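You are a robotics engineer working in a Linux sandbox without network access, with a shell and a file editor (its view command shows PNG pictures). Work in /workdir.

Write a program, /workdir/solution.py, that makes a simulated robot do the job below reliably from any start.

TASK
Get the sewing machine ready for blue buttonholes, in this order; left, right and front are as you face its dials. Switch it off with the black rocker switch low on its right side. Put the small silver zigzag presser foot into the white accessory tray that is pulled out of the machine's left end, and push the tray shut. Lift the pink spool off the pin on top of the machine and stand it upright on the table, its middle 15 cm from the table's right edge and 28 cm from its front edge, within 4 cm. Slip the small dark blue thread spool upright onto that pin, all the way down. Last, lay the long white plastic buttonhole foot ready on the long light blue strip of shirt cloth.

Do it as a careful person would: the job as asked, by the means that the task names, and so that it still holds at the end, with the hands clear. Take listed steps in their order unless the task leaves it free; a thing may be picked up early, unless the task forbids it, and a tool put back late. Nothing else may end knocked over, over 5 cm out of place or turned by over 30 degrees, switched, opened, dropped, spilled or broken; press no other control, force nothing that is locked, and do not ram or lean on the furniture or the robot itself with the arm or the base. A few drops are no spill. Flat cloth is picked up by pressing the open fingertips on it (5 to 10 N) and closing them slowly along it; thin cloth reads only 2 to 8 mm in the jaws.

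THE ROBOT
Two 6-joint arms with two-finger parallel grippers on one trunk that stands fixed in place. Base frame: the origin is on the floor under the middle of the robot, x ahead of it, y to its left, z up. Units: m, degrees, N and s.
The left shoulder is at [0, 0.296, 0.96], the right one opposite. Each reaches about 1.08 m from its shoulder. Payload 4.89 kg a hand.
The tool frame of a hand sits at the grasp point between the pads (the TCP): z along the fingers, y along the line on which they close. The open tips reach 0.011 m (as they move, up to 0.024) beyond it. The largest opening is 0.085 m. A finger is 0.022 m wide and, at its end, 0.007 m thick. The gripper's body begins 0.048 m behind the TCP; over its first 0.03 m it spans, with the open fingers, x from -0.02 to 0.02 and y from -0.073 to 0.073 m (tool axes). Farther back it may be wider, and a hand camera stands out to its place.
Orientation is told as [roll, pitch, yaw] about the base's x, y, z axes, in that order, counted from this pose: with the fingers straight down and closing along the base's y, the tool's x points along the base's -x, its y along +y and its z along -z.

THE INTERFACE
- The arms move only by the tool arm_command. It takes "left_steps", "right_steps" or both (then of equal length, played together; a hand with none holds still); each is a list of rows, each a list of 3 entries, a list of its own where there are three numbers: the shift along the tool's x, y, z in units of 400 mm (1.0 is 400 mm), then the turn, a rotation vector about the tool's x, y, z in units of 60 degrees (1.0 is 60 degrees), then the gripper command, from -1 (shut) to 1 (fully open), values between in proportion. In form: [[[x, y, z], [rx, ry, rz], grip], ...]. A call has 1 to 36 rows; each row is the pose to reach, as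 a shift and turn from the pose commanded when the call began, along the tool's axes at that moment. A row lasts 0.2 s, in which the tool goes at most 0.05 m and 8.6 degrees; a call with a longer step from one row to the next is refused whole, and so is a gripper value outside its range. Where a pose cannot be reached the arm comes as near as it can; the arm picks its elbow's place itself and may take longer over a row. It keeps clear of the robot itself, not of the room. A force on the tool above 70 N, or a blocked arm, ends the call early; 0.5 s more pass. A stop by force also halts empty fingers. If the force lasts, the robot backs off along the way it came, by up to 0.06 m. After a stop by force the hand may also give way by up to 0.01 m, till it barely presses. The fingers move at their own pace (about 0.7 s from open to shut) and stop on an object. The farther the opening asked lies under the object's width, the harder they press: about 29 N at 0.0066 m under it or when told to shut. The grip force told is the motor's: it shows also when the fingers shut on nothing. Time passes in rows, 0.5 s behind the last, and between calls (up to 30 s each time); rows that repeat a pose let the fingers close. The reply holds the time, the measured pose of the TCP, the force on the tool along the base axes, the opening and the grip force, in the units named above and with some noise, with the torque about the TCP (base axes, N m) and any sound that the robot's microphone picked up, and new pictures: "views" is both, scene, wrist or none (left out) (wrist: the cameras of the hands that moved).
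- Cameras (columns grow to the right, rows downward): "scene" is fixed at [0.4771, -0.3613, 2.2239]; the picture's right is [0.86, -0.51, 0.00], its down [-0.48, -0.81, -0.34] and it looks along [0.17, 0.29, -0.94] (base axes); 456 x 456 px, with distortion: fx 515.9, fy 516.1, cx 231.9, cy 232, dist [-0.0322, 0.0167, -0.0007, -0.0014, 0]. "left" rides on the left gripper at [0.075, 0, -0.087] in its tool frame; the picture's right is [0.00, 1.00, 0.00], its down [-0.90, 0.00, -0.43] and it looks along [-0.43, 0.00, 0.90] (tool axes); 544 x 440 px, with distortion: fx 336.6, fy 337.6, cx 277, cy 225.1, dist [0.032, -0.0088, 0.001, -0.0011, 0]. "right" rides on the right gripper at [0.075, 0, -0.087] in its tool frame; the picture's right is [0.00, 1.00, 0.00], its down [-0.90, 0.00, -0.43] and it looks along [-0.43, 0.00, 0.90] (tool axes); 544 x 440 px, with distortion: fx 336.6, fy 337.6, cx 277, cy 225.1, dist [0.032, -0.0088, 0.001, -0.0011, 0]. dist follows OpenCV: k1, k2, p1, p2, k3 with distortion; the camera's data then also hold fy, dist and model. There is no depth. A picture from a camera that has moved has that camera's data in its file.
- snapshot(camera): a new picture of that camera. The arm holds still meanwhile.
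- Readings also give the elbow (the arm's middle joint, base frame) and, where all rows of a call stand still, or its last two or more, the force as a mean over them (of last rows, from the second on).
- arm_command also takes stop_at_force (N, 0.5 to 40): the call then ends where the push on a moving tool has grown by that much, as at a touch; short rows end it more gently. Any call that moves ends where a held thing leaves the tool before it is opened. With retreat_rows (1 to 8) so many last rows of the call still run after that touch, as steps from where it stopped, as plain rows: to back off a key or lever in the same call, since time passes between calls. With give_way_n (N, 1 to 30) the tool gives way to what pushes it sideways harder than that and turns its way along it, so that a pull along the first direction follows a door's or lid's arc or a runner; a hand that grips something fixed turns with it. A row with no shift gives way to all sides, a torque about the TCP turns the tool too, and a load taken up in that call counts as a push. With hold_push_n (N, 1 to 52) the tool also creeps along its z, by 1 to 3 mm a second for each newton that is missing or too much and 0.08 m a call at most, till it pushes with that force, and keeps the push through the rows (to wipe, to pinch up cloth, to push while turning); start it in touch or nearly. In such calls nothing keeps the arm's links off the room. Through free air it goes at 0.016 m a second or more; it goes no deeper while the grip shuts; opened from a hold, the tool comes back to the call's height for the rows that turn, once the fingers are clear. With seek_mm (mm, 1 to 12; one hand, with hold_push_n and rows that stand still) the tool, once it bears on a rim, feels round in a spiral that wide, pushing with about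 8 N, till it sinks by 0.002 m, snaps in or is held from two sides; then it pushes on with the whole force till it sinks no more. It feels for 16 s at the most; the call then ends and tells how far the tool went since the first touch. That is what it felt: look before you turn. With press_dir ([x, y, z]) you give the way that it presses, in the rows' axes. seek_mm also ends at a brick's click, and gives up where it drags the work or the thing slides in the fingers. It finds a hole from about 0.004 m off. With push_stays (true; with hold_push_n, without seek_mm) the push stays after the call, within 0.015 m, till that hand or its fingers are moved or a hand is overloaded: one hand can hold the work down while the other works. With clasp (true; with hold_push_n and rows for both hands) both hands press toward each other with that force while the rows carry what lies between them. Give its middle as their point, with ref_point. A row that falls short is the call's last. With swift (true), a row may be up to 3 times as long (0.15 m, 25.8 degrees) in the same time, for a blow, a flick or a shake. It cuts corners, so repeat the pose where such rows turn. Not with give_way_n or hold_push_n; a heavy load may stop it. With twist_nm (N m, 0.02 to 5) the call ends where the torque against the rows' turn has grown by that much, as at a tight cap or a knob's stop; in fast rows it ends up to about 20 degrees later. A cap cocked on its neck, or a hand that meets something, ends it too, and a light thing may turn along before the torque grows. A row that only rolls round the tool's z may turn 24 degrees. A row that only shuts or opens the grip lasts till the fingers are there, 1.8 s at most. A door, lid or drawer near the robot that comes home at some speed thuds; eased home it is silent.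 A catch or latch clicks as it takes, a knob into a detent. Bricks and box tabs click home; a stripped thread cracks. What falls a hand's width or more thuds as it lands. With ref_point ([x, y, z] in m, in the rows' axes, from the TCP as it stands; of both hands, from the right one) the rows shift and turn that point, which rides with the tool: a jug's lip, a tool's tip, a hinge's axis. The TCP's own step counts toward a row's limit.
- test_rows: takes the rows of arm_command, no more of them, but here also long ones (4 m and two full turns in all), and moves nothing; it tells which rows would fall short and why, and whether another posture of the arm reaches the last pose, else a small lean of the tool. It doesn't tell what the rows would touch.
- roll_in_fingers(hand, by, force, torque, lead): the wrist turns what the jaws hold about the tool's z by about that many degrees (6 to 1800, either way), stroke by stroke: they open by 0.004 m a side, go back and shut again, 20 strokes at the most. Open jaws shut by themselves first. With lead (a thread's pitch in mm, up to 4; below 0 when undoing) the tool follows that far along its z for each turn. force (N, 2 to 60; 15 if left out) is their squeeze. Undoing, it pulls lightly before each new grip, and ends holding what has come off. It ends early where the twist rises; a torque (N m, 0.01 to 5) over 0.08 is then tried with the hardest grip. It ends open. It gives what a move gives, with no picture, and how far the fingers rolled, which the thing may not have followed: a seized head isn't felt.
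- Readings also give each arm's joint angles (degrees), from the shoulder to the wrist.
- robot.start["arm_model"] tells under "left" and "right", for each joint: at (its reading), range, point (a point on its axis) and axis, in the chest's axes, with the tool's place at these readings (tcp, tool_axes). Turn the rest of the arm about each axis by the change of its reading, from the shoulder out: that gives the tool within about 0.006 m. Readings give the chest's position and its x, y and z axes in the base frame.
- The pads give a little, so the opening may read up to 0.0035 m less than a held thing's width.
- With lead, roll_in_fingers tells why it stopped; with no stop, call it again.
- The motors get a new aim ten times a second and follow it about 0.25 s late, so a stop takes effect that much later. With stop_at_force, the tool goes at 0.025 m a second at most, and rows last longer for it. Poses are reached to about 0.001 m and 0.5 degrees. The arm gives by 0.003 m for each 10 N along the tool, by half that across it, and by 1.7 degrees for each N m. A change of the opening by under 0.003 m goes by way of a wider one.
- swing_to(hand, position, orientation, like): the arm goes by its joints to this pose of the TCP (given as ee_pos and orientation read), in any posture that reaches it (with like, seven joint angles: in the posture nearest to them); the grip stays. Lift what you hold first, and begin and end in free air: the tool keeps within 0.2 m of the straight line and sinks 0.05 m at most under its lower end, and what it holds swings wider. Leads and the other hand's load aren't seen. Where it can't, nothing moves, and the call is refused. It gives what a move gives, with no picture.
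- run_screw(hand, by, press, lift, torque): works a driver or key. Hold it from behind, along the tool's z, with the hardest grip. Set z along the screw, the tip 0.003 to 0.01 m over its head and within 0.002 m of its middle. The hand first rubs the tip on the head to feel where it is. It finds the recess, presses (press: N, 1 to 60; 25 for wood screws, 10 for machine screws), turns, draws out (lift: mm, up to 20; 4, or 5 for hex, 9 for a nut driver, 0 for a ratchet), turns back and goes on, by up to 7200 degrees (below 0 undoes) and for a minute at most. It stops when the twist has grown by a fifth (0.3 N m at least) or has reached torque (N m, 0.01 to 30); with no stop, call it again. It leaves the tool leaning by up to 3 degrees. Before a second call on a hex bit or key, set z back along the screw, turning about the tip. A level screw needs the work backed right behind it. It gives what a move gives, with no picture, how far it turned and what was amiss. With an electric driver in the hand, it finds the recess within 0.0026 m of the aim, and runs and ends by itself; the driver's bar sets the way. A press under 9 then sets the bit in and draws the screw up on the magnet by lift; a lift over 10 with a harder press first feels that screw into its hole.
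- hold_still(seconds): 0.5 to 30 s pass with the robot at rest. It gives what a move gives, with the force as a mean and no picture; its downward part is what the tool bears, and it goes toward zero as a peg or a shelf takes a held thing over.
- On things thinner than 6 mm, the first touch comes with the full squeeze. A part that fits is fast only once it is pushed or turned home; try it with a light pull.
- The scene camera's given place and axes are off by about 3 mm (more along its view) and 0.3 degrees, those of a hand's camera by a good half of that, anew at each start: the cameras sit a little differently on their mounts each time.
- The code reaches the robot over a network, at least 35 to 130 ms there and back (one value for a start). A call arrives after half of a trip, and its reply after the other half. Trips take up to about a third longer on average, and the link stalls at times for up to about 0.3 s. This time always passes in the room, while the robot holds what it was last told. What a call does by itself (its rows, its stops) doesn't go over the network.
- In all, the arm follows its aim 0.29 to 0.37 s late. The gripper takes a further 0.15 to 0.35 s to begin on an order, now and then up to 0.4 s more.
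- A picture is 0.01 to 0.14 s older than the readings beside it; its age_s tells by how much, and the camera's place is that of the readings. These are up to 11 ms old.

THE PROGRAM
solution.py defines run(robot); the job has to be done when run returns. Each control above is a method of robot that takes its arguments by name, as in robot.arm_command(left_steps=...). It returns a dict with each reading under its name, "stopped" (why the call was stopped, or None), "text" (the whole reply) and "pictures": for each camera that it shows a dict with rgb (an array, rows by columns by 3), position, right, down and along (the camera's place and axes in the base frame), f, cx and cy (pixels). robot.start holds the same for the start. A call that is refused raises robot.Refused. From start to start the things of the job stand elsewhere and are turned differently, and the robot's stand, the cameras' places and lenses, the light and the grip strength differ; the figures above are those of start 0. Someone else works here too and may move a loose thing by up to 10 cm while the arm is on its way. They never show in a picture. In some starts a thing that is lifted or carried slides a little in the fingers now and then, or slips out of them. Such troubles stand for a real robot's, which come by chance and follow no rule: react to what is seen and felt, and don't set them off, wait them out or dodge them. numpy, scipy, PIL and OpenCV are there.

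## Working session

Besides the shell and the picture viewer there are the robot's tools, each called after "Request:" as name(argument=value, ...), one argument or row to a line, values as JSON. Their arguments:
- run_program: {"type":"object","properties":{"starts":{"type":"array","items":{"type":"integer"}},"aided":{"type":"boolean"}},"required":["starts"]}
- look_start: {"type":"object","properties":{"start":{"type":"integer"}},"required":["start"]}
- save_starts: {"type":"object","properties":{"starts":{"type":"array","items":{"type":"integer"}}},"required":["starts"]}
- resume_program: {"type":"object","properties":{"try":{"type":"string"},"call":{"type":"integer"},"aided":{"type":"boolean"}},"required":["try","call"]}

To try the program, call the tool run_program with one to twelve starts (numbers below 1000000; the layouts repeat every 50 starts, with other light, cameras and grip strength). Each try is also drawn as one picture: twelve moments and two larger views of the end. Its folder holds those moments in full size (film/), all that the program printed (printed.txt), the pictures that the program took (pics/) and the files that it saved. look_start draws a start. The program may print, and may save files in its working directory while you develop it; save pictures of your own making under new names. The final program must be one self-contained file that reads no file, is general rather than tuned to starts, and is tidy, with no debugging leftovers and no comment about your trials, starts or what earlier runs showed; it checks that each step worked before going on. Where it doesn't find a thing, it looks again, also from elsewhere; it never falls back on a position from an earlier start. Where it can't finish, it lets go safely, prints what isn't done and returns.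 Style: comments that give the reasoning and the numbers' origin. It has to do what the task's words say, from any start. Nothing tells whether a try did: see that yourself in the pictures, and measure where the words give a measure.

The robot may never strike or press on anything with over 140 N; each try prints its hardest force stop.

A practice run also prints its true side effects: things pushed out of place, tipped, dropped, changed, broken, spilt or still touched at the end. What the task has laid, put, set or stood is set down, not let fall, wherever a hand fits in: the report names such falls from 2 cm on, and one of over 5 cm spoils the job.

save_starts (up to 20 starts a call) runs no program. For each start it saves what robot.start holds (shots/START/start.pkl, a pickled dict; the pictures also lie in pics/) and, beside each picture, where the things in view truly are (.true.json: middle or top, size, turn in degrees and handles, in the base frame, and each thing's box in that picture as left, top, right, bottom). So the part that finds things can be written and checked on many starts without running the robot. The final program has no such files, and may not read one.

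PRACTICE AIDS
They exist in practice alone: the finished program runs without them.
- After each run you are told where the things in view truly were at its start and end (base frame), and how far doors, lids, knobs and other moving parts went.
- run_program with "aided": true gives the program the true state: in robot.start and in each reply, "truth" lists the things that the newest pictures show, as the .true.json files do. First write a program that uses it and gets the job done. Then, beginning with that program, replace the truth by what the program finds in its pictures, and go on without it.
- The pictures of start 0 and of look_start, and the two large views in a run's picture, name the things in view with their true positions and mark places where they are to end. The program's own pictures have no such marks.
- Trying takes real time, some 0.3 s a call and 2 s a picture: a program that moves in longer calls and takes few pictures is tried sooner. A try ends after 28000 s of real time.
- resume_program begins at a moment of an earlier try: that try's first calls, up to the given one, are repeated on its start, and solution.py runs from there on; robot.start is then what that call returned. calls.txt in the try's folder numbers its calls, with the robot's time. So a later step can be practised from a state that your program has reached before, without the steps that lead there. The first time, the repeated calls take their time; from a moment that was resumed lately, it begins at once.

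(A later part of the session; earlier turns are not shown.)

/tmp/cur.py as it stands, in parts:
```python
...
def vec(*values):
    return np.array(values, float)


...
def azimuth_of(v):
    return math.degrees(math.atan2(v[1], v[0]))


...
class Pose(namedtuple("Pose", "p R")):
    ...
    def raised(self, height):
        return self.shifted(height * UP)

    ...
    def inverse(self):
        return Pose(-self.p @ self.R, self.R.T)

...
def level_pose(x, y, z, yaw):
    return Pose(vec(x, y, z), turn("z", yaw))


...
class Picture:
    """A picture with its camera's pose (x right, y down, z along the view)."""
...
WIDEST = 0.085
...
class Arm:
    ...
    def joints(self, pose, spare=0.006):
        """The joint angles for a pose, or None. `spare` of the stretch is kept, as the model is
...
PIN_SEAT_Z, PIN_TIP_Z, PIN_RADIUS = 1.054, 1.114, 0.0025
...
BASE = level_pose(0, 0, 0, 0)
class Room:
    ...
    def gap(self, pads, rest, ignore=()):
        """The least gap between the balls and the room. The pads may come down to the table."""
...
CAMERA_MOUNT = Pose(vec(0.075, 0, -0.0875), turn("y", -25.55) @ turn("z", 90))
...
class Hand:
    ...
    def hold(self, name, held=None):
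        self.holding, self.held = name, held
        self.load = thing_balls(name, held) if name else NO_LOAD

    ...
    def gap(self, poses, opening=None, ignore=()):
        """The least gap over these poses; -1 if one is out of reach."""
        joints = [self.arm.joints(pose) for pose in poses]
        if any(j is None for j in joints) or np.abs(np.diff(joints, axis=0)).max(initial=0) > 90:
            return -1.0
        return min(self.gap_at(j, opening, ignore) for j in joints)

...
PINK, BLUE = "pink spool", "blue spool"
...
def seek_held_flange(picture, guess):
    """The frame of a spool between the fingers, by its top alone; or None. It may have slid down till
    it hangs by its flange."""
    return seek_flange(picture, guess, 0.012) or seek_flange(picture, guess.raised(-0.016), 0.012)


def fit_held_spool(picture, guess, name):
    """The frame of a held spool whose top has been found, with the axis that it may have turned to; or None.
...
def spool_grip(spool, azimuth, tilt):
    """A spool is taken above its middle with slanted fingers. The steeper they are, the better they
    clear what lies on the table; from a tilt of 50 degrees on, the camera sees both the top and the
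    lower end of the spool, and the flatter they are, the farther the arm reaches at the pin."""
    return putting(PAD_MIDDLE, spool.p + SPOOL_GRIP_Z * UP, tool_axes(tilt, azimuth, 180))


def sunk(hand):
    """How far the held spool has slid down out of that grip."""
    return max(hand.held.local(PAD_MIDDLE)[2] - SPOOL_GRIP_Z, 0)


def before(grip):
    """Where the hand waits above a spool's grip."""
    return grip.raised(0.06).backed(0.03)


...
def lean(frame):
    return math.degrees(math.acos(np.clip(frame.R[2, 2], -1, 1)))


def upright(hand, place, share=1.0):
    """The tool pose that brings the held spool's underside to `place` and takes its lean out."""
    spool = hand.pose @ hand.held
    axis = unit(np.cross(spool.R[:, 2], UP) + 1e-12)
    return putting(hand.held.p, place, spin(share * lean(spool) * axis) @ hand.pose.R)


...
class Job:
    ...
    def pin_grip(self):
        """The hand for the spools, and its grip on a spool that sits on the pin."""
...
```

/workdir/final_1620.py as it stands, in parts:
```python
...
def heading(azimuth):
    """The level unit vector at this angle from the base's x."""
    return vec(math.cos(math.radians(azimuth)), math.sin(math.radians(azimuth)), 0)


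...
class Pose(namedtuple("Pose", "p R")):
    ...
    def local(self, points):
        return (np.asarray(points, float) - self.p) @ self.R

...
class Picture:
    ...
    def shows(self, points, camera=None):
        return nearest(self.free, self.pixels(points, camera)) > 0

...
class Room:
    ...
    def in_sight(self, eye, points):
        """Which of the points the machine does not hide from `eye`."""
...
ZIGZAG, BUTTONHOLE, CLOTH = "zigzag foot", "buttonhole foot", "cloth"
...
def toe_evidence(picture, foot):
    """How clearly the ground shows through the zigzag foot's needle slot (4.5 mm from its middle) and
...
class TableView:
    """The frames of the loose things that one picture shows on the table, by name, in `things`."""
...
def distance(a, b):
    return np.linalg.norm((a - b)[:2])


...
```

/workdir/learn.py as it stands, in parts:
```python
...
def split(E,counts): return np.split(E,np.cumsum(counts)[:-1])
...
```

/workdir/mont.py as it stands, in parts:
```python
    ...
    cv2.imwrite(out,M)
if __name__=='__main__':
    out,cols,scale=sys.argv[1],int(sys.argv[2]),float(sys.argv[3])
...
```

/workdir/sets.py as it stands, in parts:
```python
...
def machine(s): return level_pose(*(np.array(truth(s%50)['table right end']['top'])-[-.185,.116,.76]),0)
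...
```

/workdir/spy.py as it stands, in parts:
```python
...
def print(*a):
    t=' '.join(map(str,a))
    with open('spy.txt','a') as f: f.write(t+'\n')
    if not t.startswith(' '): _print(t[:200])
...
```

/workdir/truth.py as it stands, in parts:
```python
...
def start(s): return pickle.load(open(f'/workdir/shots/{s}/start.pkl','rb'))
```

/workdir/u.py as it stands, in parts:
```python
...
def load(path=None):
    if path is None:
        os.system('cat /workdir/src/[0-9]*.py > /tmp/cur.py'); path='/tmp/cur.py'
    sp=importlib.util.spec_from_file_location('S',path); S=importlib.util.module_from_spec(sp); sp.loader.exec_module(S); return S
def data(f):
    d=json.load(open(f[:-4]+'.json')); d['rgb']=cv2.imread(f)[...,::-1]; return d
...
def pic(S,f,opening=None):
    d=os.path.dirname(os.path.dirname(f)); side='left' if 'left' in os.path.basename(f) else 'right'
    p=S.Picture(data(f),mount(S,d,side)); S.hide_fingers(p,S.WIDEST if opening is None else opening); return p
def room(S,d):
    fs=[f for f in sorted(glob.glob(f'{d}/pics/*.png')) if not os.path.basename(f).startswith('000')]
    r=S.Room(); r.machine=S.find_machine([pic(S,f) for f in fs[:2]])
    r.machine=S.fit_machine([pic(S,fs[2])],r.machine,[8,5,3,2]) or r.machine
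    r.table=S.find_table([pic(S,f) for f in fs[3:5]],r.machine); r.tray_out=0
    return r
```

```bash
cd /workdir && cat src/44_spools.py && cat t37.py
```

```text
# ---------------------------------------------------------------------------------------------
# Seeing a spool
# ---------------------------------------------------------------------------------------------
# A spool's frame lies in the middle of its underside, with z along its axis.

PINK, BLUE = "pink spool", "blue spool"
THREAD_RADIUS = {PINK: 0.0138, BLUE: 0.0124}


def spool_balls(spool):
    centres = np.vstack([rim(0.0075, z, range(0, 360, 60))[:, 0] for z in (0.007, 0.02, 0.034, 0.047)])
    return np.c_[spool(centres), np.full(len(centres), 0.009)]


def thread_tint(picture, name):
    """A channel that is high on this spool's thread and about zero on white and grey."""
    return picture.ratio(0, 1) if name == PINK else picture.ratio(2, 0)


def flange_edges(facing):
    """The top flange and its hole. Of the flange's rim the upper edge shows on the far side, and
    the lower one on the side `facing` the camera."""
    angles = np.arange(0, 360, 10)
    flange = rim(SPOOL_RADIUS, SPOOL_HEIGHT - FLANGE / 2, angles)
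    flange[..., 2] -= 0.3 * FLANGE * np.cos(np.radians(angles - facing))[:, None]
    return np.vstack([flange, rim(HOLE_RADIUS, SPOOL_HEIGHT, angles[::2], False)])


def fit_flange(picture, guess, spread, reaches=(4, 2)):
    """A spool's frame from its top flange alone; it keeps the axis of `guess`. None if none is there."""
    edges = guess(flange_edges(azimuth_of(guess.local(picture.camera.p))))
    edges = edges[picture.shows(edges[:, 0])]
    if len(edges) < 33:   # of fewer, the hole's 18 alone would make up the share asked for below
        return None
    fit = fit_outline([(picture.shade, 0.5, lambda shift: picture.pixels(edges + shift))], np.zeros(3), spread, reaches)
    return guess.shifted(fit.values) if fit.support > 0.55 else None


def seek_flange(picture, guess, within):
    """A spool's frame, where its top may lie some way to the side of the guess."""
    edges = guess(flange_edges(azimuth_of(guess.local(picture.camera.p))))
    steps = np.arange(-within, within + 1e-6, 0.0007)
    shifts = grid(steps, steps).reshape(-1, 3) @ guess.R.T
    shift = max(shifts, key=lambda s: step_across(picture.shade, picture.pixels(edges + s), 2.5).clip(max=3).sum())
    return fit_flange(picture, guess.shifted(shift), [0.004] * 3, (8, 4, 2))


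def seek_held_flange(picture, guess):
    """The frame of a spool between the fingers, by its top alone; or None. It may have slid down till
    it hangs by its flange."""
    return seek_flange(picture, guess, 0.012) or seek_flange(picture, guess.raised(-0.016), 0.012)


def fit_held_spool(picture, guess, name):
    """The frame of a held spool whose top has been found, with the axis that it may have turned to; or None.
    The place where the thread ends on the lower flange gives that axis."""
    facing = azimuth_of(guess.local(picture.camera.p))
    flange, thread = flange_edges(facing), rim(THREAD_RADIUS[name], FLANGE, facing + np.linspace(-55, 55, 23))
    tint, top = thread_tint(picture, name), SPOOL_HEIGHT * UP

    def frame(values):
        axes = guess.R @ spin([*values[3:], 0])
        return Pose(guess(top) + values[:3] - axes @ top, axes)

    def thread_end(values):
        return np.median(step_across(tint, picture.pixels(frame(values)(thread)), 2.5))

    across = heading(facing + 90)[:2]
    start = max((np.r_[0, 0, 0, angle * across] for angle in np.arange(-20, 20.1, 0.5)), key=thread_end)
    if thread_end(start) < 0.12:   # it reads 0.3 and more; where the top flange hides it, the axis would be a guess
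        return None
    fit = fit_outline([(picture.shade, 0.5, lambda values: picture.pixels(frame(values)(flange))),
                       (tint, 0.08, lambda values: picture.pixels(frame(values)(thread)))],
                      start, [0.003, 0.003, 0.003, 5, 5], [6, 3, 2])
    return frame(fit.values) if fit.support > 0.55 else None


def lying(middle):
    """The frame of a spool that lies along the x of the level frame `middle`, with its own x down."""
    return middle @ Pose(vec(-SPOOL_HEIGHT / 2, 0, SPOOL_RADIUS), turn("y", 90))


def end_for_end(spool):
    return spool @ Pose(SPOOL_HEIGHT * UP, turn("x", 180))


def ground_under(spool):
    return PIN_SEAT_Z if spool.p[2] > TRAY_TOP_Z else TABLE_Z


def fit_lying_spool(picture, guess, name):
    """A lying spool's frame from the outline of its thread, close to a guess; or None."""
    middle = level_pose(*guess(SPOOL_MIDDLE)[:2], ground_under(guess), azimuth_of(guess.R[:, 2]))
    eye, radius = lying(middle).local(picture.camera.p), THREAD_RADIUS[name]
    facing = azimuth_of(eye)
    away = np.clip(0.007 * (SPOOL_HEIGHT / 2 - eye[2]) / np.hypot(*eye[:2]), -0.01, 0.01)   # from the nearer flange
    sides = np.vstack([edge(radius * out + (0.012 + max(away, 0)) * UP, radius * out + (0.042 + min(away, 0)) * UP, -out, 12)
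                       for out in (heading(facing - 88), heading(facing + 88))])
    ends = []
    for z, inward in ((0.003, 1), (SPOOL_HEIGHT - 0.003, -1)):
        # Seen from beyond an end, that flange's rim hides the last of the thread.
        ends.append(rim(SPOOL_RADIUS if inward * (eye[2] - z) < 0 else radius, z, facing + np.linspace(-45, 45, 10)))
        ends[-1][:, 2] = ends[-1][:, 0] + 1e-4 * inward * UP

    def frame(values):
        return lying(middle @ level_pose(values[0], values[1], 0, values[2]))

    def outline(values):
        """The colour bleeds over its edge on dark ground and falls short of it on white, so the size is fitted too."""
        size = 1 + values[[3, 3, 4]]
        return picture.pixels(frame(values)((np.vstack([sides] + ends) - SPOOL_MIDDLE) * size + SPOOL_MIDDLE))

    fit = fit_outline([(thread_tint(picture, name), 0.08, outline)],
                      np.zeros(5), [0.005, 0.003, 5, 0.06, 0.02], [10, 5, 3], 1.5)
    return frame(fit.values) if fit.support > 0.7 else None


def label_contrast(picture, spool):
    """How much darker than their ground the marks on the spool's top end are; None if that does not show."""
    spool = seek_flange(picture, spool, 0.003)
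    if spool is None:
        return None
    face = [rim(radius, SPOOL_HEIGHT, range(0, 360, 5))[:, 0] for radius in np.arange(0.0065, 0.0116, 0.001)]
    greys = sample(picture.grey, picture.pixels(spool(face)))
    # A line of print spans 70 degrees at most; shading is wider.
    return np.percentile(1 - greys / grey_closing(greys, size=(1, 15), mode="wrap"), 95)


def spool_name(picture, spool):
    """Which spool this is, by the thread on its side against its white flange; None if that does not show."""
    facing = azimuth_of(spool.local(picture.camera.p))
    side = picture.pixels(spool([rim(0.012, z, facing + vec(-30, 0, 30))[:, 0] for z in np.arange(0.005, 0.04, 0.005)]))
    white = picture.pixels(spool(rim(0.009, SPOOL_HEIGHT, range(0, 360, 20))[:, 0]))
    # The pink reads about 0.8 over the white and the blue 0.7; wood stays under 0.25.
    for name in THREAD_RADIUS:
        tint = thread_tint(picture, name)
        if np.percentile(sample(tint, side), 75) - np.median(sample(tint, white)) > 0.38:
            return name
    return None


def find_on_machine(picture, machine, name):
    """The frame of a spool that stands or lies on the machine's top; or None."""
    tint = thread_tint(picture, name)
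    top = machine(grid(np.arange(*TOP_X, 0.001), np.arange(*TOP_Y, 0.001), PIN_SEAT_Z))
    # As it would look from straight above if all were as high as a lying spool's axis, one pixel a millimetre.
    thread = sample(tint, picture.pixels(top + SPOOL_RADIUS * UP)) - np.median(sample(tint, picture.pixels(top))) > 0.38
    count, labels = cv2.connectedComponents(cv2.morphologyEx(np.uint8(thread), cv2.MORPH_OPEN, disc(4)))
    for patch in (top[labels == label] for label in range(1, count)):
        # The thread of an upright spool seems to stretch away from the camera, beginning at its foot.
        away = unit((patch.mean(axis=0) - picture.camera.p) * [1, 1, 0])
        foot = patch[patch @ away < np.min(patch @ away) + 0.01].mean(axis=0)
        spool = seek_flange(picture, Pose(foot + 0.022 * away, machine.R), 0.016)
        spool = spool and fit_flange(picture, spool.raised(PIN_SEAT_Z - spool.p[2]), [0.003, 0.003, 1e-5])
        if spool is not None and spool_name(picture, spool) == name:
            return spool
        # Of a lying one, the nearer flange may hide so much that the patch is hardly longer than wide.
        centre, _, angle = cv2.minAreaRect(np.float32(1000 * patch[:, :2]))
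        for nearer, yaw in itertools.product((0.003, 0.009), (0, 90, 45, 135)):
            guess = level_pose(*vec(*centre) / 1000, PIN_SEAT_Z, angle + yaw).shifted(-nearer * away)
            spool = fit_lying_spool(picture, lying(guess), name)
            if spool is not None:
                return spool
    return None


import glob,json,sys,cv2,numpy as np
from mont import mont
bins,ends=[],[]
for d in sorted(glob.glob(f'runs/{sys.argv[1]}_*')):
    fs=[f for f in sorted(glob.glob(d+'/pics/*_left.png')) if '/000_' not in f]
    P=[np.array(json.load(open(f[:-4]+'.json'))['position']) for f in fs]
    same=[f for f,p in zip(fs,P) if np.linalg.norm(p-P[1])<.006]     # the views of the open tray
    pair=[cv2.resize(cv2.imread(f)[20:330,110:450],None,fx=.66,fy=.66,interpolation=cv2.INTER_AREA) for f in (same[0],same[-1])]
    im=np.hstack(pair); cv2.putText(im,d[-3:],(4,18),0,.6,(0,255,255),2); bins.append(im)
    im=cv2.imread(sorted(glob.glob(d+'/film/*.png'))[-1]); im=cv2.resize(im,(400,400*im.shape[0]//im.shape[1]),interpolation=cv2.INTER_AREA); cv2.putText(im,d[-3:],(4,18),0,.6,(0,255,255),2); ends.append(im)
    print(d[-3:],[f[-12:-9] for f in same],end='; ')
mont(bins,3,'v/a.png'); mont(ends,4,'v/b.png')
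```

```bash
cd /workdir && cat > t56.py <<'E'
from u import *
import pickle
S=load(); globals().update({k:v for k,v in vars(S).items() if not k.startswith('__') and k not in('cv2','np')})
d='runs/063_start221'
class R: start=pickle.load(open('shots/21/start.pkl','rb'))
job=Job(R); r=room(S,d); job.room.machine,job.room.table,job.room.tray_out=r.machine,r.table,0
job.room.pin_radius=PIN_RADIUS
print(r.machine.p,r.machine.yaw)
job.use=lambda h:h
job.right.angles=vec(-20,-20,95,75,90,-20)
hand,grip=job.pin_grip(); print(hand.side,job.spool_tilt,azimuth_of(grip.R[:,2]),hand.arm.joints(grip.raised(.07)))
for n in (141,146,161,165,191,196,201,233,239):
    p=pic(S,f'{d}/pics/{n:03d}_left.png',0.028)
    cam=Picture(data(f'{d}/pics/{n:03d}_left.png')).camera
    hand.pose=cam@CAMERA_MOUNT.inverse(); hand.opening=.028
    tilt=math.degrees(math.acos(-hand.pose.R[2,2]))
    name=PINK if n<170 else BLUE
    hand.hold(name,spool_grip(BASE,0,round(tilt/4)*4).inverse())
    top=seek_held_flange(p,hand.pose@hand.held); sp=top and fit_held_spool(p,top,name)
    print(n,hand.pose.p.round(3),'tilt',round(tilt,1),'az',round(azimuth_of(hand.pose.R[:,2]),1),None if sp is None else (sp.p.round(4),round(lean(sp),1),np.degrees(sp.R[:2,2]).round(1)))
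    if sp is None or n<190: continue
    hand.hold(name,hand.pose.inverse()@sp)
    for share in (1,.7,.4,0):
        over=upright(hand,job.room.machine([0,0,PIN_TIP_Z+.005]),share)
        print('   ',share,'sunk',round(sunk(hand),4),hand.arm.joints(over),hand.arm.joints(over,0),[round(hand.gap([q],ignore=('pin',)),4) for q in (over,over.raised(-.06))])
E
python3 t56.py
```

```text
[1.01998654 0.02362598 0.        ] 0.23477831865442012
left 56 -25.0 [ 12.49262965  61.68834249  19.97645623 137.02401122  79.65699269
 172.92883446]
141 [1.014 0.027 1.096] tilt 56.2 az -25.0 (array([1.0206, 0.0234, 1.053 ]), 0.1, array([0.1, 0.1]))
146 [1.013 0.027 1.164] tilt 55.9 az -25.2 (array([1.0208, 0.0239, 1.1224]), 0.1, array([ 0.1, -0.1]))
161 [0.756 0.12  0.877] tilt 55.6 az -29.7 None
165 [0.99  0.038 1.172] tilt 56.0 az -25.5 None
191 [0.867 0.087 1.106] tilt 56.1 az -24.9 (array([0.8747, 0.0831, 1.0638]), 0.1, array([-0.1, -0. ]))
    1 sunk 0.0011 None None [-1.0, -1.0]
    0.7 sunk 0.0011 None None [-1.0, -1.0]
    0.4 sunk 0.0011 None None [-1.0, -1.0]
    0 sunk 0.0011 None None [-1.0, -1.0]
196 [1.013 0.026 1.165] tilt 56.2 az -24.9 (array([1.0209, 0.0227, 1.1227]), 0.1, array([-0. , -0.1]))
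    1 sunk 0.0011 None None [-1.0, -1.0]
    0.7 sunk 0.0011 None None [-1.0, -1.0]
    0.4 sunk 0.0011 None None [-1.0, -1.0]
    0 sunk 0.0011 None None [-1.0, -1.0]
201 [0.781 0.32  0.821] tilt 56.3 az -119.9 (array([0.7767, 0.3122, 0.7767]), 0.7, array([-0.7, -0.2]))
    1 sunk 0.0032 None None [-1.0, -1.0]
    0.7 sunk 0.0032 None None [-1.0, -1.0]
    0.4 sunk 0.0032 None None [-1.0, -1.0]
    0 sunk 0.0032 None None [-1.0, -1.0]
233 [0.867 0.166 1.107] tilt 56.2 az -25.2 (array([0.874 , 0.163 , 1.0621]), 0.6, array([ 0.5, -0.4]))
    1 sunk 0.0032 None None [-1.0, -1.0]
    0.7 sunk 0.0032 [ 12.41753186  61.22909619  21.56034699 138.73511897  79.32840405
 172.98778261] [ 12.41753186  61.22909619  21.56034699 138.73511897  79.32840405
 172.98778261] [np.float64(0.0511), np.float64(0.005)]
    0.4 sunk 0.0032 [ 12.43260183  61.38746842  21.12107387 138.26720443  79.37969238
 172.93815883] [ 12.43260183  61.38746842  21.12107387 138.26720443  79.37969238
 172.93815883] [np.float64(0.0511), np.float64(0.005)]
    0 sunk 0.0032 [ 12.45275307  61.60775694  20.51709218 137.63426794  79.44833055
 172.87236659] [ 12.45275307  61.60775694  20.51709218 137.63426794  79.44833055
 172.87236659] [np.float64(0.0511), np.float64(0.0049)]
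239 [1.014 0.027 1.168] tilt 56.2 az -25.2 (array([1.0206, 0.0237, 1.1244]), 0.1, array([-0.1,  0. ]))
    1 sunk 0.0016 [ 12.45839993  61.62456679  20.71520769 137.85554868  79.47541742
 172.86841606] [ 12.45839993  61.62456679  20.71520769 137.85554868  79.47541742
 172.86841606] [np.float64(0.0511), np.float64(0.005)]
    0.7 sunk 0.0016 [ 12.45829274  61.61078228  20.75302041 137.89559789  79.47504966
 172.86876818] [ 12.45829274  61.61078228  20.75302041 137.89559789  79.47504966
 172.86876818] [np.float64(0.051), np.float64(0.005)]
    0.4 sunk 0.0016 [ 12.45818556  61.59704     20.79074826 137.9356045   79.474682
 172.86912045] [ 12.45818556  61.59704     20.79074826 137.9356045   79.474682
 172.86912045] [np.float64(0.051), np.float64(0.005)]
    0 sunk 0.0016 [ 12.4580427   61.57878229  20.84092083 137.98888078  79.47419194
 172.86959035] [ 12.4580427   61.57878229  20.84092083 137.98888078  79.47419194
 172.86959035] [np.float64(0.051), np.float64(0.005)]
```

```bash
cd /workdir && cat > t57.py <<'E'
from u import *
import pickle
S=load(); globals().update({k:v for k,v in vars(S).items() if not k.startswith('__') and k not in('cv2','np')})
def pinpos(s):
    for f in glob.glob(f'shots/{s}/pics/*.true.json'):
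        t=json.load(open(f)); t=t['things'] if isinstance(t,dict) else t
        for u in t:
            if u['name']=='thread spool' and u['centre'][2]>1: return u['centre']
rows=[]
for s in sorted(int(x) for x in os.listdir('shots')):
    class R: start=pickle.load(open(f'shots/{s}/start.pkl','rb'))
    job=Job(R); c=pinpos(s)
    if c is None: print(s,'no pin'); continue
    job.room.machine=level_pose(c[0],c[1],0,0); job.room.tray_out=0; job.use=lambda h:h
    hand,grip=job.pin_grip(); j=hand.arm.joints(grip.raised(.07))
    rows.append((s,c[:2],hand.side,job.spool_tilt,round(azimuth_of(grip.R[:,2])),j.round(1).tolist()))
    print(*rows[-1])
print(job.left.arm.limits, job.left.arm.upper, job.left.arm.fore)
E
python3 t57.py
```

```text
0 [1.02, -0.176] right 52 30 [0.8, 51.2, 36.6, 136.0, 67.4, 161.0]
1 [0.87, -0.026] right 52 45 [9.9, 35.6, 63.7, 145.6, 63.1, 156.6]
2 [0.82, 0.024] right 52 50 [13.7, 32.6, 68.4, 146.8, 62.2, 155.6]
3 [0.92, 0.124] right 52 50 [18.9, 59.4, 21.1, 128.1, 66.0, 159.6]
4 [0.82, -0.026] right 52 45 [10.7, 29.0, 74.3, 149.8, 63.6, 157.2]
5 [0.82, 0.024] right 52 50 [13.7, 32.6, 68.4, 146.9, 62.2, 155.7]
6 [0.77, -0.026] right 52 45 [11.6, 22.8, 83.5, 153.2, 64.3, 157.9]
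7 [0.87, -0.026] right 52 45 [10.0, 35.6, 63.6, 145.6, 63.1, 156.6]
8 [0.87, -0.026] right 52 45 [10.0, 35.6, 63.6, 145.6, 63.1, 156.7]
9 [1.02, -0.176] right 52 30 [0.8, 51.3, 36.6, 136.0, 67.4, 161.0]
10 [0.77, -0.026] right 52 45 [11.6, 22.7, 83.6, 153.2, 64.3, 157.9]
11 [0.87, -0.126] right 52 35 [4.0, 29.5, 73.6, 150.7, 66.1, 159.7]
12 [0.77, -0.026] right 52 45 [11.6, 22.8, 83.5, 153.2, 64.3, 157.9]
13 [0.92, 0.024] right 52 45 [13.0, 46.8, 44.6, 138.7, 65.3, 159.0]
14 [0.77, -0.026] right 52 45 [11.6, 22.8, 83.5, 153.2, 64.3, 157.9]
15 [0.87, -0.026] right 52 45 [10.0, 35.6, 63.6, 145.6, 63.1, 156.6]
16 [0.92, -0.076] right 52 40 [6.6, 39.5, 57.2, 143.6, 64.3, 157.9]
17 [0.87, -0.026] right 52 45 [10.0, 35.6, 63.6, 145.5, 63.1, 156.6]
18 [0.97, -0.026] right 52 40 [9.8, 51.7, 35.8, 135.3, 66.6, 160.3]
19 [0.77, -0.126] right 52 40 [3.3, 17.0, 91.2, 154.0, 61.9, 155.3]
20 [0.77, -0.226] right 52 30 [-4.2, 12.5, 97.3, 156.4, 63.7, 157.3]
21 [1.02, 0.024] left 56 -30 [11.2, 62.0, 19.2, 135.7, 74.5, 169.2]
22 [0.87, -0.076] right 52 40 [7.0, 32.3, 69.1, 148.4, 64.6, 158.2]
23 [0.82, -0.076] right 52 40 [7.6, 25.7, 79.2, 152.2, 65.0, 158.7]
24 [0.77, 0.074] right 52 50 [19.0, 30.0, 72.8, 150.5, 66.0, 159.7]
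25 [1.02, -0.176] right 52 30 [0.8, 51.2, 36.7, 136.1, 67.4, 161.0]
26 [0.97, -0.126] right 52 35 [3.5, 44.5, 48.6, 140.6, 65.7, 159.3]
27 [1.02, -0.176] right 52 30 [0.8, 51.2, 36.6, 136.0, 67.4, 161.0]
28 [0.92, 0.124] right 52 50 [18.9, 59.3, 21.3, 128.2, 66.0, 159.6]
29 [0.82, -0.176] right 52 35 [-0.4, 21.0, 85.9, 153.1, 62.9, 156.4]
30 [0.87, -0.026] right 52 45 [10.0, 35.6, 63.6, 145.5, 63.1, 156.7]
31 [0.97, -0.126] right 52 35 [3.5, 44.5, 48.6, 140.7, 65.7, 159.3]
32 [0.92, 0.124] right 52 50 [18.9, 59.3, 21.2, 128.1, 66.0, 159.6]
33 [0.87, -0.076] right 52 40 [7.1, 32.3, 69.1, 148.4, 64.6, 158.3]
34 [0.77, -0.126] right 52 40 [3.3, 17.0, 91.2, 154.0, 61.9, 155.3]
35 [0.92, 0.024] right 52 45 [13.0, 46.8, 44.6, 138.7, 65.3, 159.0]
36 [0.92, 0.024] right 52 45 [13.0, 46.8, 44.6, 138.7, 65.3, 159.0]
37 [0.92, -0.076] right 52 40 [6.6, 39.5, 57.2, 143.6, 64.3, 157.9]
38 [0.77, 0.174] right 52 60 [24.3, 39.7, 56.7, 142.5, 62.6, 156.1]
39 [0.82, 0.024] right 52 50 [13.7, 32.6, 68.4, 146.9, 62.2, 155.7]
40 [0.87, -0.026] right 52 45 [10.0, 35.6, 63.6, 145.6, 63.1, 156.6]
41 [0.82, -0.076] right 52 40 [7.6, 25.7, 79.2, 152.2, 65.0, 158.7]
42 [0.87, -0.076] right 52 40 [7.1, 32.3, 69.1, 148.4, 64.6, 158.3]
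43 [0.92, -0.076] right 52 40 [6.6, 39.5, 57.3, 143.6, 64.3, 157.9]
44 [0.87, 0.024] right 52 45 [13.9, 38.9, 58.4, 144.9, 66.0, 159.6]
45 [0.82, 0.024] right 52 50 [13.7, 32.6, 68.3, 146.9, 62.2, 155.7]
46 [0.82, 0.024] right 52 50 [13.7, 32.6, 68.4, 146.9, 62.2, 155.7]
47 [0.77, -0.126] right 52 40 [3.3, 17.0, 91.2, 154.0, 61.9, 155.3]
48 [0.82, -0.076] right 52 40 [7.6, 25.7, 79.2, 152.2, 65.0, 158.7]
49 [0.77, -0.026] right 52 45 [11.6, 22.7, 83.5, 153.1, 64.3, 157.9]
50 [1.02, -0.176] right 52 30 [0.8, 51.2, 36.6, 136.0, 67.4, 161.0]
51 [0.87, -0.026] right 52 45 [10.0, 35.6, 63.6, 145.6, 63.1, 156.6]
52 [0.82, 0.024] right 52 50 [13.7, 32.6, 68.4, 146.8, 62.2, 155.7]
53 [0.92, 0.124] right 52 50 [18.9, 59.4, 21.1, 128.1, 66.0, 159.6]
54 [0.82, -0.026] right 52 45 [10.7, 28.9, 74.3, 149.8, 63.6, 157.2]
55 [0.82, 0.024] right 52 50 [13.7, 32.6, 68.4, 146.9, 62.2, 155.7]
56 [0.77, -0.026] right 52 45 [11.6, 22.7, 83.5, 153.2, 64.3, 157.9]
57 [0.87, -0.026] right 52 45 [10.0, 35.6, 63.6, 145.6, 63.1, 156.6]
58 [0.87, -0.026] right 52 45 [10.0, 35.6, 63.6, 145.5, 63.1, 156.7]
59 [1.02, -0.176] right 52 30 [0.8, 51.3, 36.6, 136.0, 67.4, 161.0]
169 [0.77, -0.126] right 52 40 [3.3, 17.0, 91.2, 154.0, 61.9, 155.3]
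172 [0.87, -0.076] right 52 40 [7.1, 32.3, 69.1, 148.4, 64.6, 158.3]
190 [0.87, -0.026] right 52 45 [10.0, 35.5, 63.7, 145.6, 63.1, 156.6]
192 [0.87, -0.076] right 52 40 [7.1, 32.3, 69.2, 148.5, 64.6, 158.2]
204 [0.82, -0.026] right 52 45 [10.7, 28.9, 74.2, 149.8, 63.6, 157.2]
[[-170.  170.]
 [ -95.  112.]
 [   2.  164.]
 [ -66.  273.]
 [-170.  125.]
 [-175.  175.]] 0.4249864651691095 0.3920465013015885
```

```bash
cd /workdir && cat > t58.py <<'E'
from u import *
import pickle
S=load(); globals().update({k:v for k,v in vars(S).items() if not k.startswith('__') and k not in('cv2','np')})
for s,c in ((21,(1.02,.0236)),(3,(.92,.124))):
    class R: start=pickle.load(open(f'shots/{s}/start.pkl','rb'))
    job=Job(R); job.room.machine=level_pose(c[0],c[1],0,0); job.room.tray_out=0
    seat=job.room.machine.raised(PIN_SEAT_Z); out=[]
    for hand,az,tilt in itertools.product((job.right,job.left),range(-90,91,5),(52,56,60,64)):
        grip=spool_grip(seat,az,tilt); gap=hand.gap([grip,grip.raised(.07),before(grip)],WIDEST,('pin','other arm'))
        if gap<.002: continue
        a=hand.arm.joints(grip.raised(.07))
        sc=(1000*min(gap,.01)+min(a[2],50)/5+min(175-abs(a[5]),15)/3+5*(a[4]<90)+4*(hand is job.right)+(8-abs(tilt-52))/2)
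        out.append((round(sc,1),hand.side,az,tilt,round(gap,4),a.round(1).tolist()))
    print(s,len(out)); [print('  ',o) for o in sorted(out,reverse=True)[:14]]
E
python3 t58.py; ls -d runs/*start{21,71,121,171,221,271} 2>/dev/null; for d in $(ls -d runs/*start{21,71,121,171,221,271} 2>/dev/null); do echo $d; head -c 600 $d/printed.txt; done
```

```text
21 15
   (np.float64(21.9), 'right', 35, 64, np.float64(0.0289), [12.8, 66.5, 15.9, 144.6, 70.2, 169.9])
   (np.float64(21.8), 'left', -30, 56, np.float64(0.009), [11.3, 62.1, 19.1, 135.7, 74.6, 169.3])
   (np.float64(21.7), 'left', -25, 56, np.float64(0.0112), [12.5, 61.7, 20.0, 137.0, 79.7, 172.9])
   (np.float64(21.3), 'right', 30, 64, np.float64(0.0289), [14.1, 65.5, 18.0, 146.6, 75.8, 172.9])
   (np.float64(21.1), 'left', -35, 56, np.float64(0.0076), [10.1, 63.2, 16.7, 133.3, 69.6, 165.4])
   (np.float64(20.6), 'left', -30, 60, np.float64(0.0088), [11.1, 60.1, 25.7, 144.4, 73.7, 170.3])
   (np.float64(19.8), 'left', -35, 60, np.float64(0.0073), [9.8, 61.0, 23.8, 142.3, 68.4, 166.8])
   (np.float64(19.6), 'left', -40, 60, np.float64(0.0065), [8.6, 62.5, 20.7, 139.1, 63.2, 163.1])
   (np.float64(19.5), 'left', -45, 60, np.float64(0.0063), [7.6, 64.9, 15.6, 134.5, 58.2, 159.0])
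   (np.float64(18.9), 'left', -30, 64, np.float64(0.0087), [10.9, 59.3, 30.0, 152.0, 72.9, 171.4])
   (np.float64(18.0), 'left', -35, 64, np.float64(0.007), [9.6, 60.1, 28.4, 150.1, 67.3, 168.2])
   (np.float64(17.8), 'left', -45, 64, np.float64(0.0059), [7.2, 63.4, 21.5, 143.2, 56.6, 161.2])
   (np.float64(17.6), 'left', -40, 64, np.float64(0.0061), [8.3, 61.4, 25.7, 147.3, 61.9, 164.9])
   (np.float64(16.9), 'left', -50, 64, np.float64(0.0059), [6.2, 66.5, 15.0, 137.4, 51.5, 157.2])
3 101
   (np.float64(32.2), 'right', 50, 52, np.float64(0.0302), [18.9, 59.4, 21.1, 128.1, 66.0, 159.6])
   (np.float64(31.9), 'left', -30, 52, np.float64(0.0093), [5.2, 36.2, 63.2, 148.6, 70.7, 164.1])
   (np.float64(31.9), 'left', -35, 52, np.float64(0.0079), [3.9, 36.6, 62.2, 146.4, 66.0, 159.6])
   (np.float64(31.5), 'right', 45, 52, np.float64(0.0302), [19.9, 58.0, 24.0, 131.2, 70.5, 163.9])
   (np.float64(31.3), 'right', 55, 52, np.float64(0.0288), [17.9, 61.5, 16.5, 123.6, 61.6, 155.0])
   (np.float64(31.3), 'right', 50, 56, np.float64(0.0282), [18.5, 57.2, 28.1, 136.9, 64.3, 161.1])
   (np.float64(31.3), 'left', -40, 52, np.float64(0.0073), [2.8, 37.2, 60.8, 143.6, 61.5, 154.9])
   (np.float64(31.2), 'left', -25, 52, np.float64(0.0113), [6.5, 36.0, 63.7, 150.2, 75.5, 168.3])
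   (np.float64(31.2), 'left', -45, 52, np.float64(0.0072), [1.7, 38.0, 59.0, 140.0, 57.3, 149.9])
   (np.float64(31.2), 'left', -50, 52, np.float64(0.0072), [0.8, 39.0, 56.7, 135.6, 53.4, 144.5])
   (np.float64(31.2), 'left', -55, 52, np.float64(0.0072), [-0.1, 40.2, 54.0, 130.4, 49.8, 138.6])
   (np.float64(31.2), 'left', -60, 52, np.float64(0.0072), [-0.8, 41.7, 50.6, 124.3, 46.6, 132.3])
   (np.float64(30.9), 'right', 55, 56, np.float64(0.0262), [17.4, 58.8, 24.6, 133.0, 59.6, 156.7])
   (np.float64(30.9), 'left', -75, 52, np.float64(0.0106), [-2.1, 48.6, 34.6, 99.1, 39.8, 110.4])
runs/013_start21
runs/016_start21
runs/026_start71
runs/031_start121
runs/037_start171
runs/063_start221
runs/013_start21
  2 3.0 l 8 [0.4494, 0.2803, 1.2801] [-0.1, -35.0, 0.3] F [0.2, 0.0, -0.5] w 0.0851  survey
  3 snapshot left survey
   = find_mount_error P[0.0006, 0.0009, 0.0011] yaw -0.1 lean [-0.1, -0.1] 0.3s
  5 6.8 r 8 [0.4489, -0.241, 1.2794] [-0.1, -34.9, 0.0] F [-0.1, -0.1, -0.4] w 0.0855  survey
  6 snapshot right survey
   = find_mount_error P[0.0004, -0.0004, -0.0041] yaw 0.1 lean [0.1, 0.2] 0.5s
   = fit_machine P[1.0195, 0.0262, 0.0] yaw 0.8 lean [0.0, 0.0] 0.1s
  8 18.6 l 8 [0.4187, 0.4071, 1.2189] [-0.1, -0.2, 0.0] F [-0.3, 0.9, -0.4] w 0.0851  survey
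  10 23.2 r 15 [0.7824, 0.0534, 1.2099] [-runs/016_start21
All steps are done.
runs/026_start71
All steps are done.
runs/031_start121
All steps are done.
runs/037_start171
Trouble: the zigzag foot slipped out of the fingers.
Trouble: the blue spool has turned too far in the fingers.
All steps are done.
runs/063_start221
Trouble: the blue spool has turned too far in the fingers.
All steps are done.
```

```bash
cd /workdir && nproc && free -g | head -2 && ls runs | wc -l && ls runs | cut -c1-3 | uniq -c | tr '\n' ' ' && python3 - <<'E'
import json,glob,pickle
t=json.load(open(glob.glob('shots/17/pics/*scene.true.json')[0])); t=t['things'] if isinstance(t,dict) else t
print([u for u in t if 'zigzag' in u['name']])
d=pickle.load(open('toes.pkl','rb')); print(type(d),len(d)); print(str(d[0])[:300])
E
grep -l "toes.pkl" *.py
```

```text
2
               total        used        free      shared  buff/cache   available
Mem:               3           0           3           0           0           3
258
      1 002       1 005       1 006       1 007       1 008       1 009       3 010       1 011       1 012      12 013       1 014       1 015      12 016       1 017       1 018       1 019       1 020       1 021       1 022       1 023       1 024      12 025      12 026       3 027      12 028      12 029       6 030      12 031      12 032      12 033      12 034       8 035      12 036      12 037      12 038       1 039       1 040       1 041       1 042       1 043       1 045       1 046       1 047       1 048       1 049       1 050       1 051       7 052      12 053       1 055       1 056      12 057       1 058       1 059       4 060       1 062      12 063 [{'name': 'zigzag presser foot', 'centre': [0.536, 0.249, 0.763], 'size': [0.016, 0.031, 0.006], 'yaw':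 -145.0, 'tilt': 0, 'foot_top_z': [0.76, 0.766], 'box': [239, 137, 249, 150]}]
<class 'list'> 60
('runs/013_start38', 35, 'stow_zigzag_foot/take_foot/find', 'runs/013_start38/pics/046_left', (array([-1.67141916e-03,  9.60767917e-06, -2.55788239e-03]), array([[ 0.99999734,  0.00197837, -0.00118426],
       [-0.00197957,  0.99999753, -0.00101221],
       [ 0.00118225,  0.00101455,  0.99999879]]))
t22.py
t23.py
```

```bash
cd /workdir && cat > t59.py <<'E'
import os; os.environ['OMP_NUM_THREADS']=os.environ['OPENBLAS_NUM_THREADS']='1'
from u import *
import pickle
from multiprocessing import Pool
cv2.setNumThreads(1)
S=load('/workdir/final_1620.py'); globals().update({k:v for k,v in vars(S).items() if not k.startswith('__') and k not in('cv2','np')})
def truth(s):
    for f in glob.glob(f'shots/{s%50}/pics/*.true.json'):
        t=json.load(open(f)); t=t['things'] if isinstance(t,dict) else t
        for u in t:
            if 'zigzag' in u['name']: return u
def one(d):
    try:
        s=int(d.split('start')[1]); t=truth(s)
        if t is None: return d,[]
        r=room(S,d); r.tray_out=.1; c=np.array(t['centre']); out=[]; misses=0
        for f in [f for f in sorted(glob.glob(d+'/pics/*.png')) if '/000_' not in f][3:22]:
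            cam=np.array(json.load(open(f[:-4]+'.json'))['position'])
            p=pic(S,f)
            if not p.shows(c) or not r.in_sight(cam,c[None])[0]: continue
            foot=TableView(p,r,{ZIGZAG,BUTTONHOLE}).things.get(ZIGZAG)
            if foot is None or distance(foot.p,c)>.005:
                misses+=1
                if misses>3: break
                continue
            if foot.R[:,0]@heading(t['yaw']-90)<0: foot=foot@level_pose(0,0,0,180)
            out.append((f[-13:-4],round(toe_evidence(p,foot)-toe_evidence(p,foot@level_pose(0,0,0,180)),2),foot.local(cam).round(2).tolist(),foot.p[:2].round(4).tolist()))
        return d,out
    except Exception as e: return d,repr(e)
if __name__=='__main__':
    ds=[d for d in sorted(glob.glob('runs/*')) if int(d[5:8]) in (31,32,33,34,35,36,37,38,52,53,57,63) and os.path.isdir(d+'/pics')][::-1]
    res=[]
    with Pool(2) as P:
        for x in P.imap(one,ds):
            res.append(x); pickle.dump(res,open('toes2.pkl','wb'))
    print(len(res))
E
time python3 t59.py
```

```text
55
real	4m9.907s
user	7m46.036s
sys	0m21.857s
```

```bash
cd /workdir && python3 - <<'E'
import pickle
res=pickle.load(open('toes2.pkl','rb'))
for d,o in res:
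    if isinstance(o,str): print(d,o[:80]); continue
    print(d[5:],' '.join(f"{m}({'T' if c[0]>0.03 else 'H' if c[0]<-0.03 else '-'}{c[2]})" for _,m,c,_ in o))
E
ls runs/031_start121 runs/034_* -d | head -3; for k in 031 032 033 034 035 036 037 038 052 053 057; do echo -n "$k:$(ls -d runs/${k}_*/pics 2>/dev/null | wc -l) "; done
```

```text
063_start229 0.46000000834465027(T0.48) 1.059999942779541(T0.45) 0.36000001430511475(-0.3) 0.9900000095367432(H0.18)
063_start228 0.07999999821186066(H0.49) 1.2899999618530273(-0.3) 1.6100000143051147(H0.18)
063_start225 1.600000023841858(T0.49) 1.7400000095367432(T0.45) 2.1700000762939453(-0.3) 1.9700000286102295(H0.18)
063_start224 1.2999999523162842(H0.49) 1.3899999856948853(H0.45) 1.1299999952316284(-0.3) 1.7100000381469727(H0.18)
063_start223 0.75(H0.49) 1.1299999952316284(T0.28) 0.9900000095367432(-0.3) 1.4600000381469727(H0.18)
063_start221 0.4099999964237213(H0.49) 1.2599999904632568(H0.45) 1.809999942779541(T0.28) -0.6100000143051147(H0.18) 0.03999999910593033(T0.18) -0.3799999952316284(H0.18) 0.7099999785423279(T0.18) -0.2800000011920929(H0.18) 1.0(T0.18) 1.090000033378601(-0.3)
063_start220 0.10999999940395355(H0.49) 1.4500000476837158(H0.45) 1.6799999475479126(-0.3) 1.3300000429153442(-0.3)
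063_start219 1.059999942779541(T0.49) 1.649999976158142(T0.45) 1.340000033378601(-0.3) 2.0899999141693115(H0.18)
063_start218 1.5(T0.49) 1.659999966621399(-0.45) 1.2599999904632568(-0.3) 1.1399999856948853(H0.18)
063_start217 0.6000000238418579(H0.49) 1.6299999952316284(H0.45) 1.7799999713897705(-0.3) -0.07000000029802322(H0.18) 1.4199999570846558(T0.18) -0.3499999940395355(H0.18) 1.2899999618530273(T0.18) -0.44999998807907104(H0.18) 1.149999976158142(T0.18) -0.05000000074505806(H0.18) 1.100000023841858(T0.18) 1.159999966621399(-0.3) 0.18000000715255737(H0.18)
063_start216 0.6399999856948853(T0.49) 1.2999999523162842(T0.45) 0.9599999785423279(-0.3) 1.340000033378601(H0.18)
063_start215 0.41999998688697815(H0.49) 1.350000023841858(H0.45) 1.7400000095367432(-0.3) 2.569999933242798(H0.18)
057_start292 0.7200000286102295(H0.48) 1.3700000047683716(H0.45) 1.7100000381469727(T0.28) 1.8200000524520874(-0.3) 1.5800000429153442(H0.18)
057_start240 1.149999976158142(-0.49) 1.9500000476837158(H0.45) 1.3300000429153442(-0.28) 1.059999942779541(-0.3) 1.149999976158142(H0.18)
057_start214 0.4099999964237213(H0.48) 0.8199999928474426(T0.28) 1.2300000190734863(-0.3) 2.140000104904175(H0.18)
057_start213 
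057_start212 0.25(H0.48) 0.6600000262260437(H0.45) 1.2999999523162842(-0.3) 1.2200000286102295(H0.18)
057_start211 1.0199999809265137(T0.49) 1.0399999618530273(-0.3) 0.6399999856948853(H0.18)
057_start210 0.8799999952316284(H0.49) 1.3700000047683716(H0.45) 1.2699999809265137(-0.3) 1.690000057220459(-0.3)
057_start208 1.3899999856948853(T0.49) 1.5700000524520874(T0.45) 1.2200000286102295(-0.3) 1.4900000095367432(H0.18)
057_start207 1.659999966621399(T0.49) 1.4900000095367432(T0.45) 0.800000011920929(H0.28) 1.0700000524520874(-0.3) 1.5700000524520874(H0.18)
057_start206 1.309999942779541(T0.49) 1.0299999713897705(-0.45) 1.149999976158142(-0.3) 0.8700000047683716(H0.18)
057_start205 1.2100000381469727(H0.49) 0.8600000143051147(T0.28) 1.3300000429153442(-0.3) 2.180000066757202(H0.18)
057_start204 0.5600000023841858(H0.49) 1.1299999952316284(H0.45) 1.5700000524520874(-0.3) 2.359999895095825(H0.18)
053_start203 0.9800000190734863(H0.49) 1.600000023841858(H0.45) 1.3300000429153442(-0.3) 2.390000104904175(H0.18)
053_start201 1.2899999618530273(T0.45) 1.7899999618530273(-0.3) 1.8600000143051147(H0.18)
053_start199 0.4399999976158142(H0.49) 0.9200000166893005(H0.45) 0.949999988079071(-0.3) 1.899999976158142(H0.18)
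053_start198 0.1899999976158142(H0.49) 0.8999999761581421(-0.3) -0.4099999964237213(H0.18) 0.6499999761581421(T0.18) 0.2199999988079071(H0.18)
053_start197 0.47999998927116394(H0.49) 1.6100000143051147(H0.3) 1.1100000143051147(T0.28) 1.3300000429153442(-0.3) 1.2200000286102295(-0.3)
053_start196 0.5400000214576721(H0.49) 1.9800000190734863(-0.3) 2.690000057220459(H0.18)
053_start195 0.949999988079071(H0.49) 1.1200000047683716(-0.3) 2.0799999237060547(H0.18)
053_start194 1.350000023841858(T0.49) 2.1600000858306885(-0.45) 1.600000023841858(-0.3) 1.7200000286102295(H0.18)
053_start193 1.1699999570846558(T0.49) 1.2400000095367432(-0.45) 1.0099999904632568(-0.3) 1.7200000286102295(H0.18)
053_start192 0.7099999785423279(H0.49) 1.090000033378601(H0.45) 1.2699999809265137(T0.28) 1.1699999570846558(-0.3) 1.4600000381469727(H0.17) 1.7000000476837158(-0.3) 1.7699999809265137(H0.17) 1.590000033378601(-0.3) 1.5399999618530273(H0.17)
053_start191 1.6299999952316284(H0.45) 1.6699999570846558(-0.3) 1.3200000524520874(-0.3)
053_start190 1.4600000381469727(-0.49) 1.9199999570846558(H0.45) 1.4900000095367432(-0.28) 1.2200000286102295(-0.3) 1.2899999618530273(H0.18)
052_start259 1.590000033378601(H0.45) 1.0399999618530273(-0.3) 1.7400000095367432(H0.17)
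052_start242 1.559999942779541(H0.49) 1.659999966621399(H0.45) 1.7100000381469727(-0.3) 1.409999966621399(H0.17)
052_start239 1.1699999570846558(T0.49) 1.5800000429153442(-0.45) 1.4700000286102295(-0.3) 1.7799999713897705(H0.18)
052_start227 0.4099999964237213(H0.49) 1.5399999618530273(-0.3) 2.009999990463257(H0.18) 1.909999966621399(H0.18)
052_start226 0.4699999988079071(T0.48) 1.149999976158142(-0.3) 0.8299999833106995(H0.18) 1.8600000143051147(T0.18) 1.090000033378601(H0.18)
052_start222 0.75(H0.48) 1.649999976158142(-0.45) 1.7400000095367432(T0.27) 1.2599999904632568(-0.3) 1.5299999713897705(T0.18)
052_start202 0.6399999856948853(T0.49) 0.9700000286102295(T0.45) 1.0800000429153442(-0.3) 0.6499999761581421(H0.18)
038_start189 1.3799999952316284(T0.49) 1.8899999856948853(-0.45) 1.409999966621399(-0.3) 1.3200000524520874(H0.18)
038_start187 1.4500000476837158(-0.3) 1.7799999713897705(H0.18)
038_start186 0.7599999904632568(H0.49) 1.6299999952316284(H0.45) 1.2100000381469727(-0.3) 1.559999942779541(H0.18)
038_start185 1.0499999523162842(T0.49) 1.1200000047683716(-0.3) 0.699999988079071(H0.18)
038_start184 1.659999966621399(T0.49) 2.0399999618530273(T0.45) 1.850000023841858(H0.28) 1.5299999713897705(-0.3) 2.0399999618530273(T0.18)
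038_start183 0.6600000262260437(-0.49) 1.4299999475479126(-0.45) 1.0099999904632568(-0.3) 1.2200000286102295(H0.18)
038_start181 0.6800000071525574(T0.48) 1.2300000190734863(T0.45) 0.7799999713897705(-0.3) 0.36000001430511475(H0.18)
038_start180 1.190000057220459(H0.49) 1.5299999713897705(H0.45) 1.25(-0.3) 1.4800000190734863(-0.3)
038_start179 1.350000023841858(T0.49) 1.4800000190734863(T0.45) 1.2300000190734863(-0.3) 1.5199999809265137(H0.18)
038_start173 0.949999988079071(H0.49) 1.2999999523162842(-0.3) 1.4199999570846558(H0.18)
038_start172 0.8299999833106995(H0.49) 1.4199999570846558(-0.45) 1.75(T0.28) 1.4900000095367432(-0.3) 1.3899999856948853(H0.18)
038_start169 1.350000023841858(T0.49) 1.2799999713897705(T0.45) 1.3799999952316284(-0.3) 1.090000033378601(-0.3)
runs/031_start121
runs/034_start141
runs/034_start143
031:0 032:0 033:0 034:0 035:0 036:0 037:0 038:12 052:7 053:12 057:12 
```

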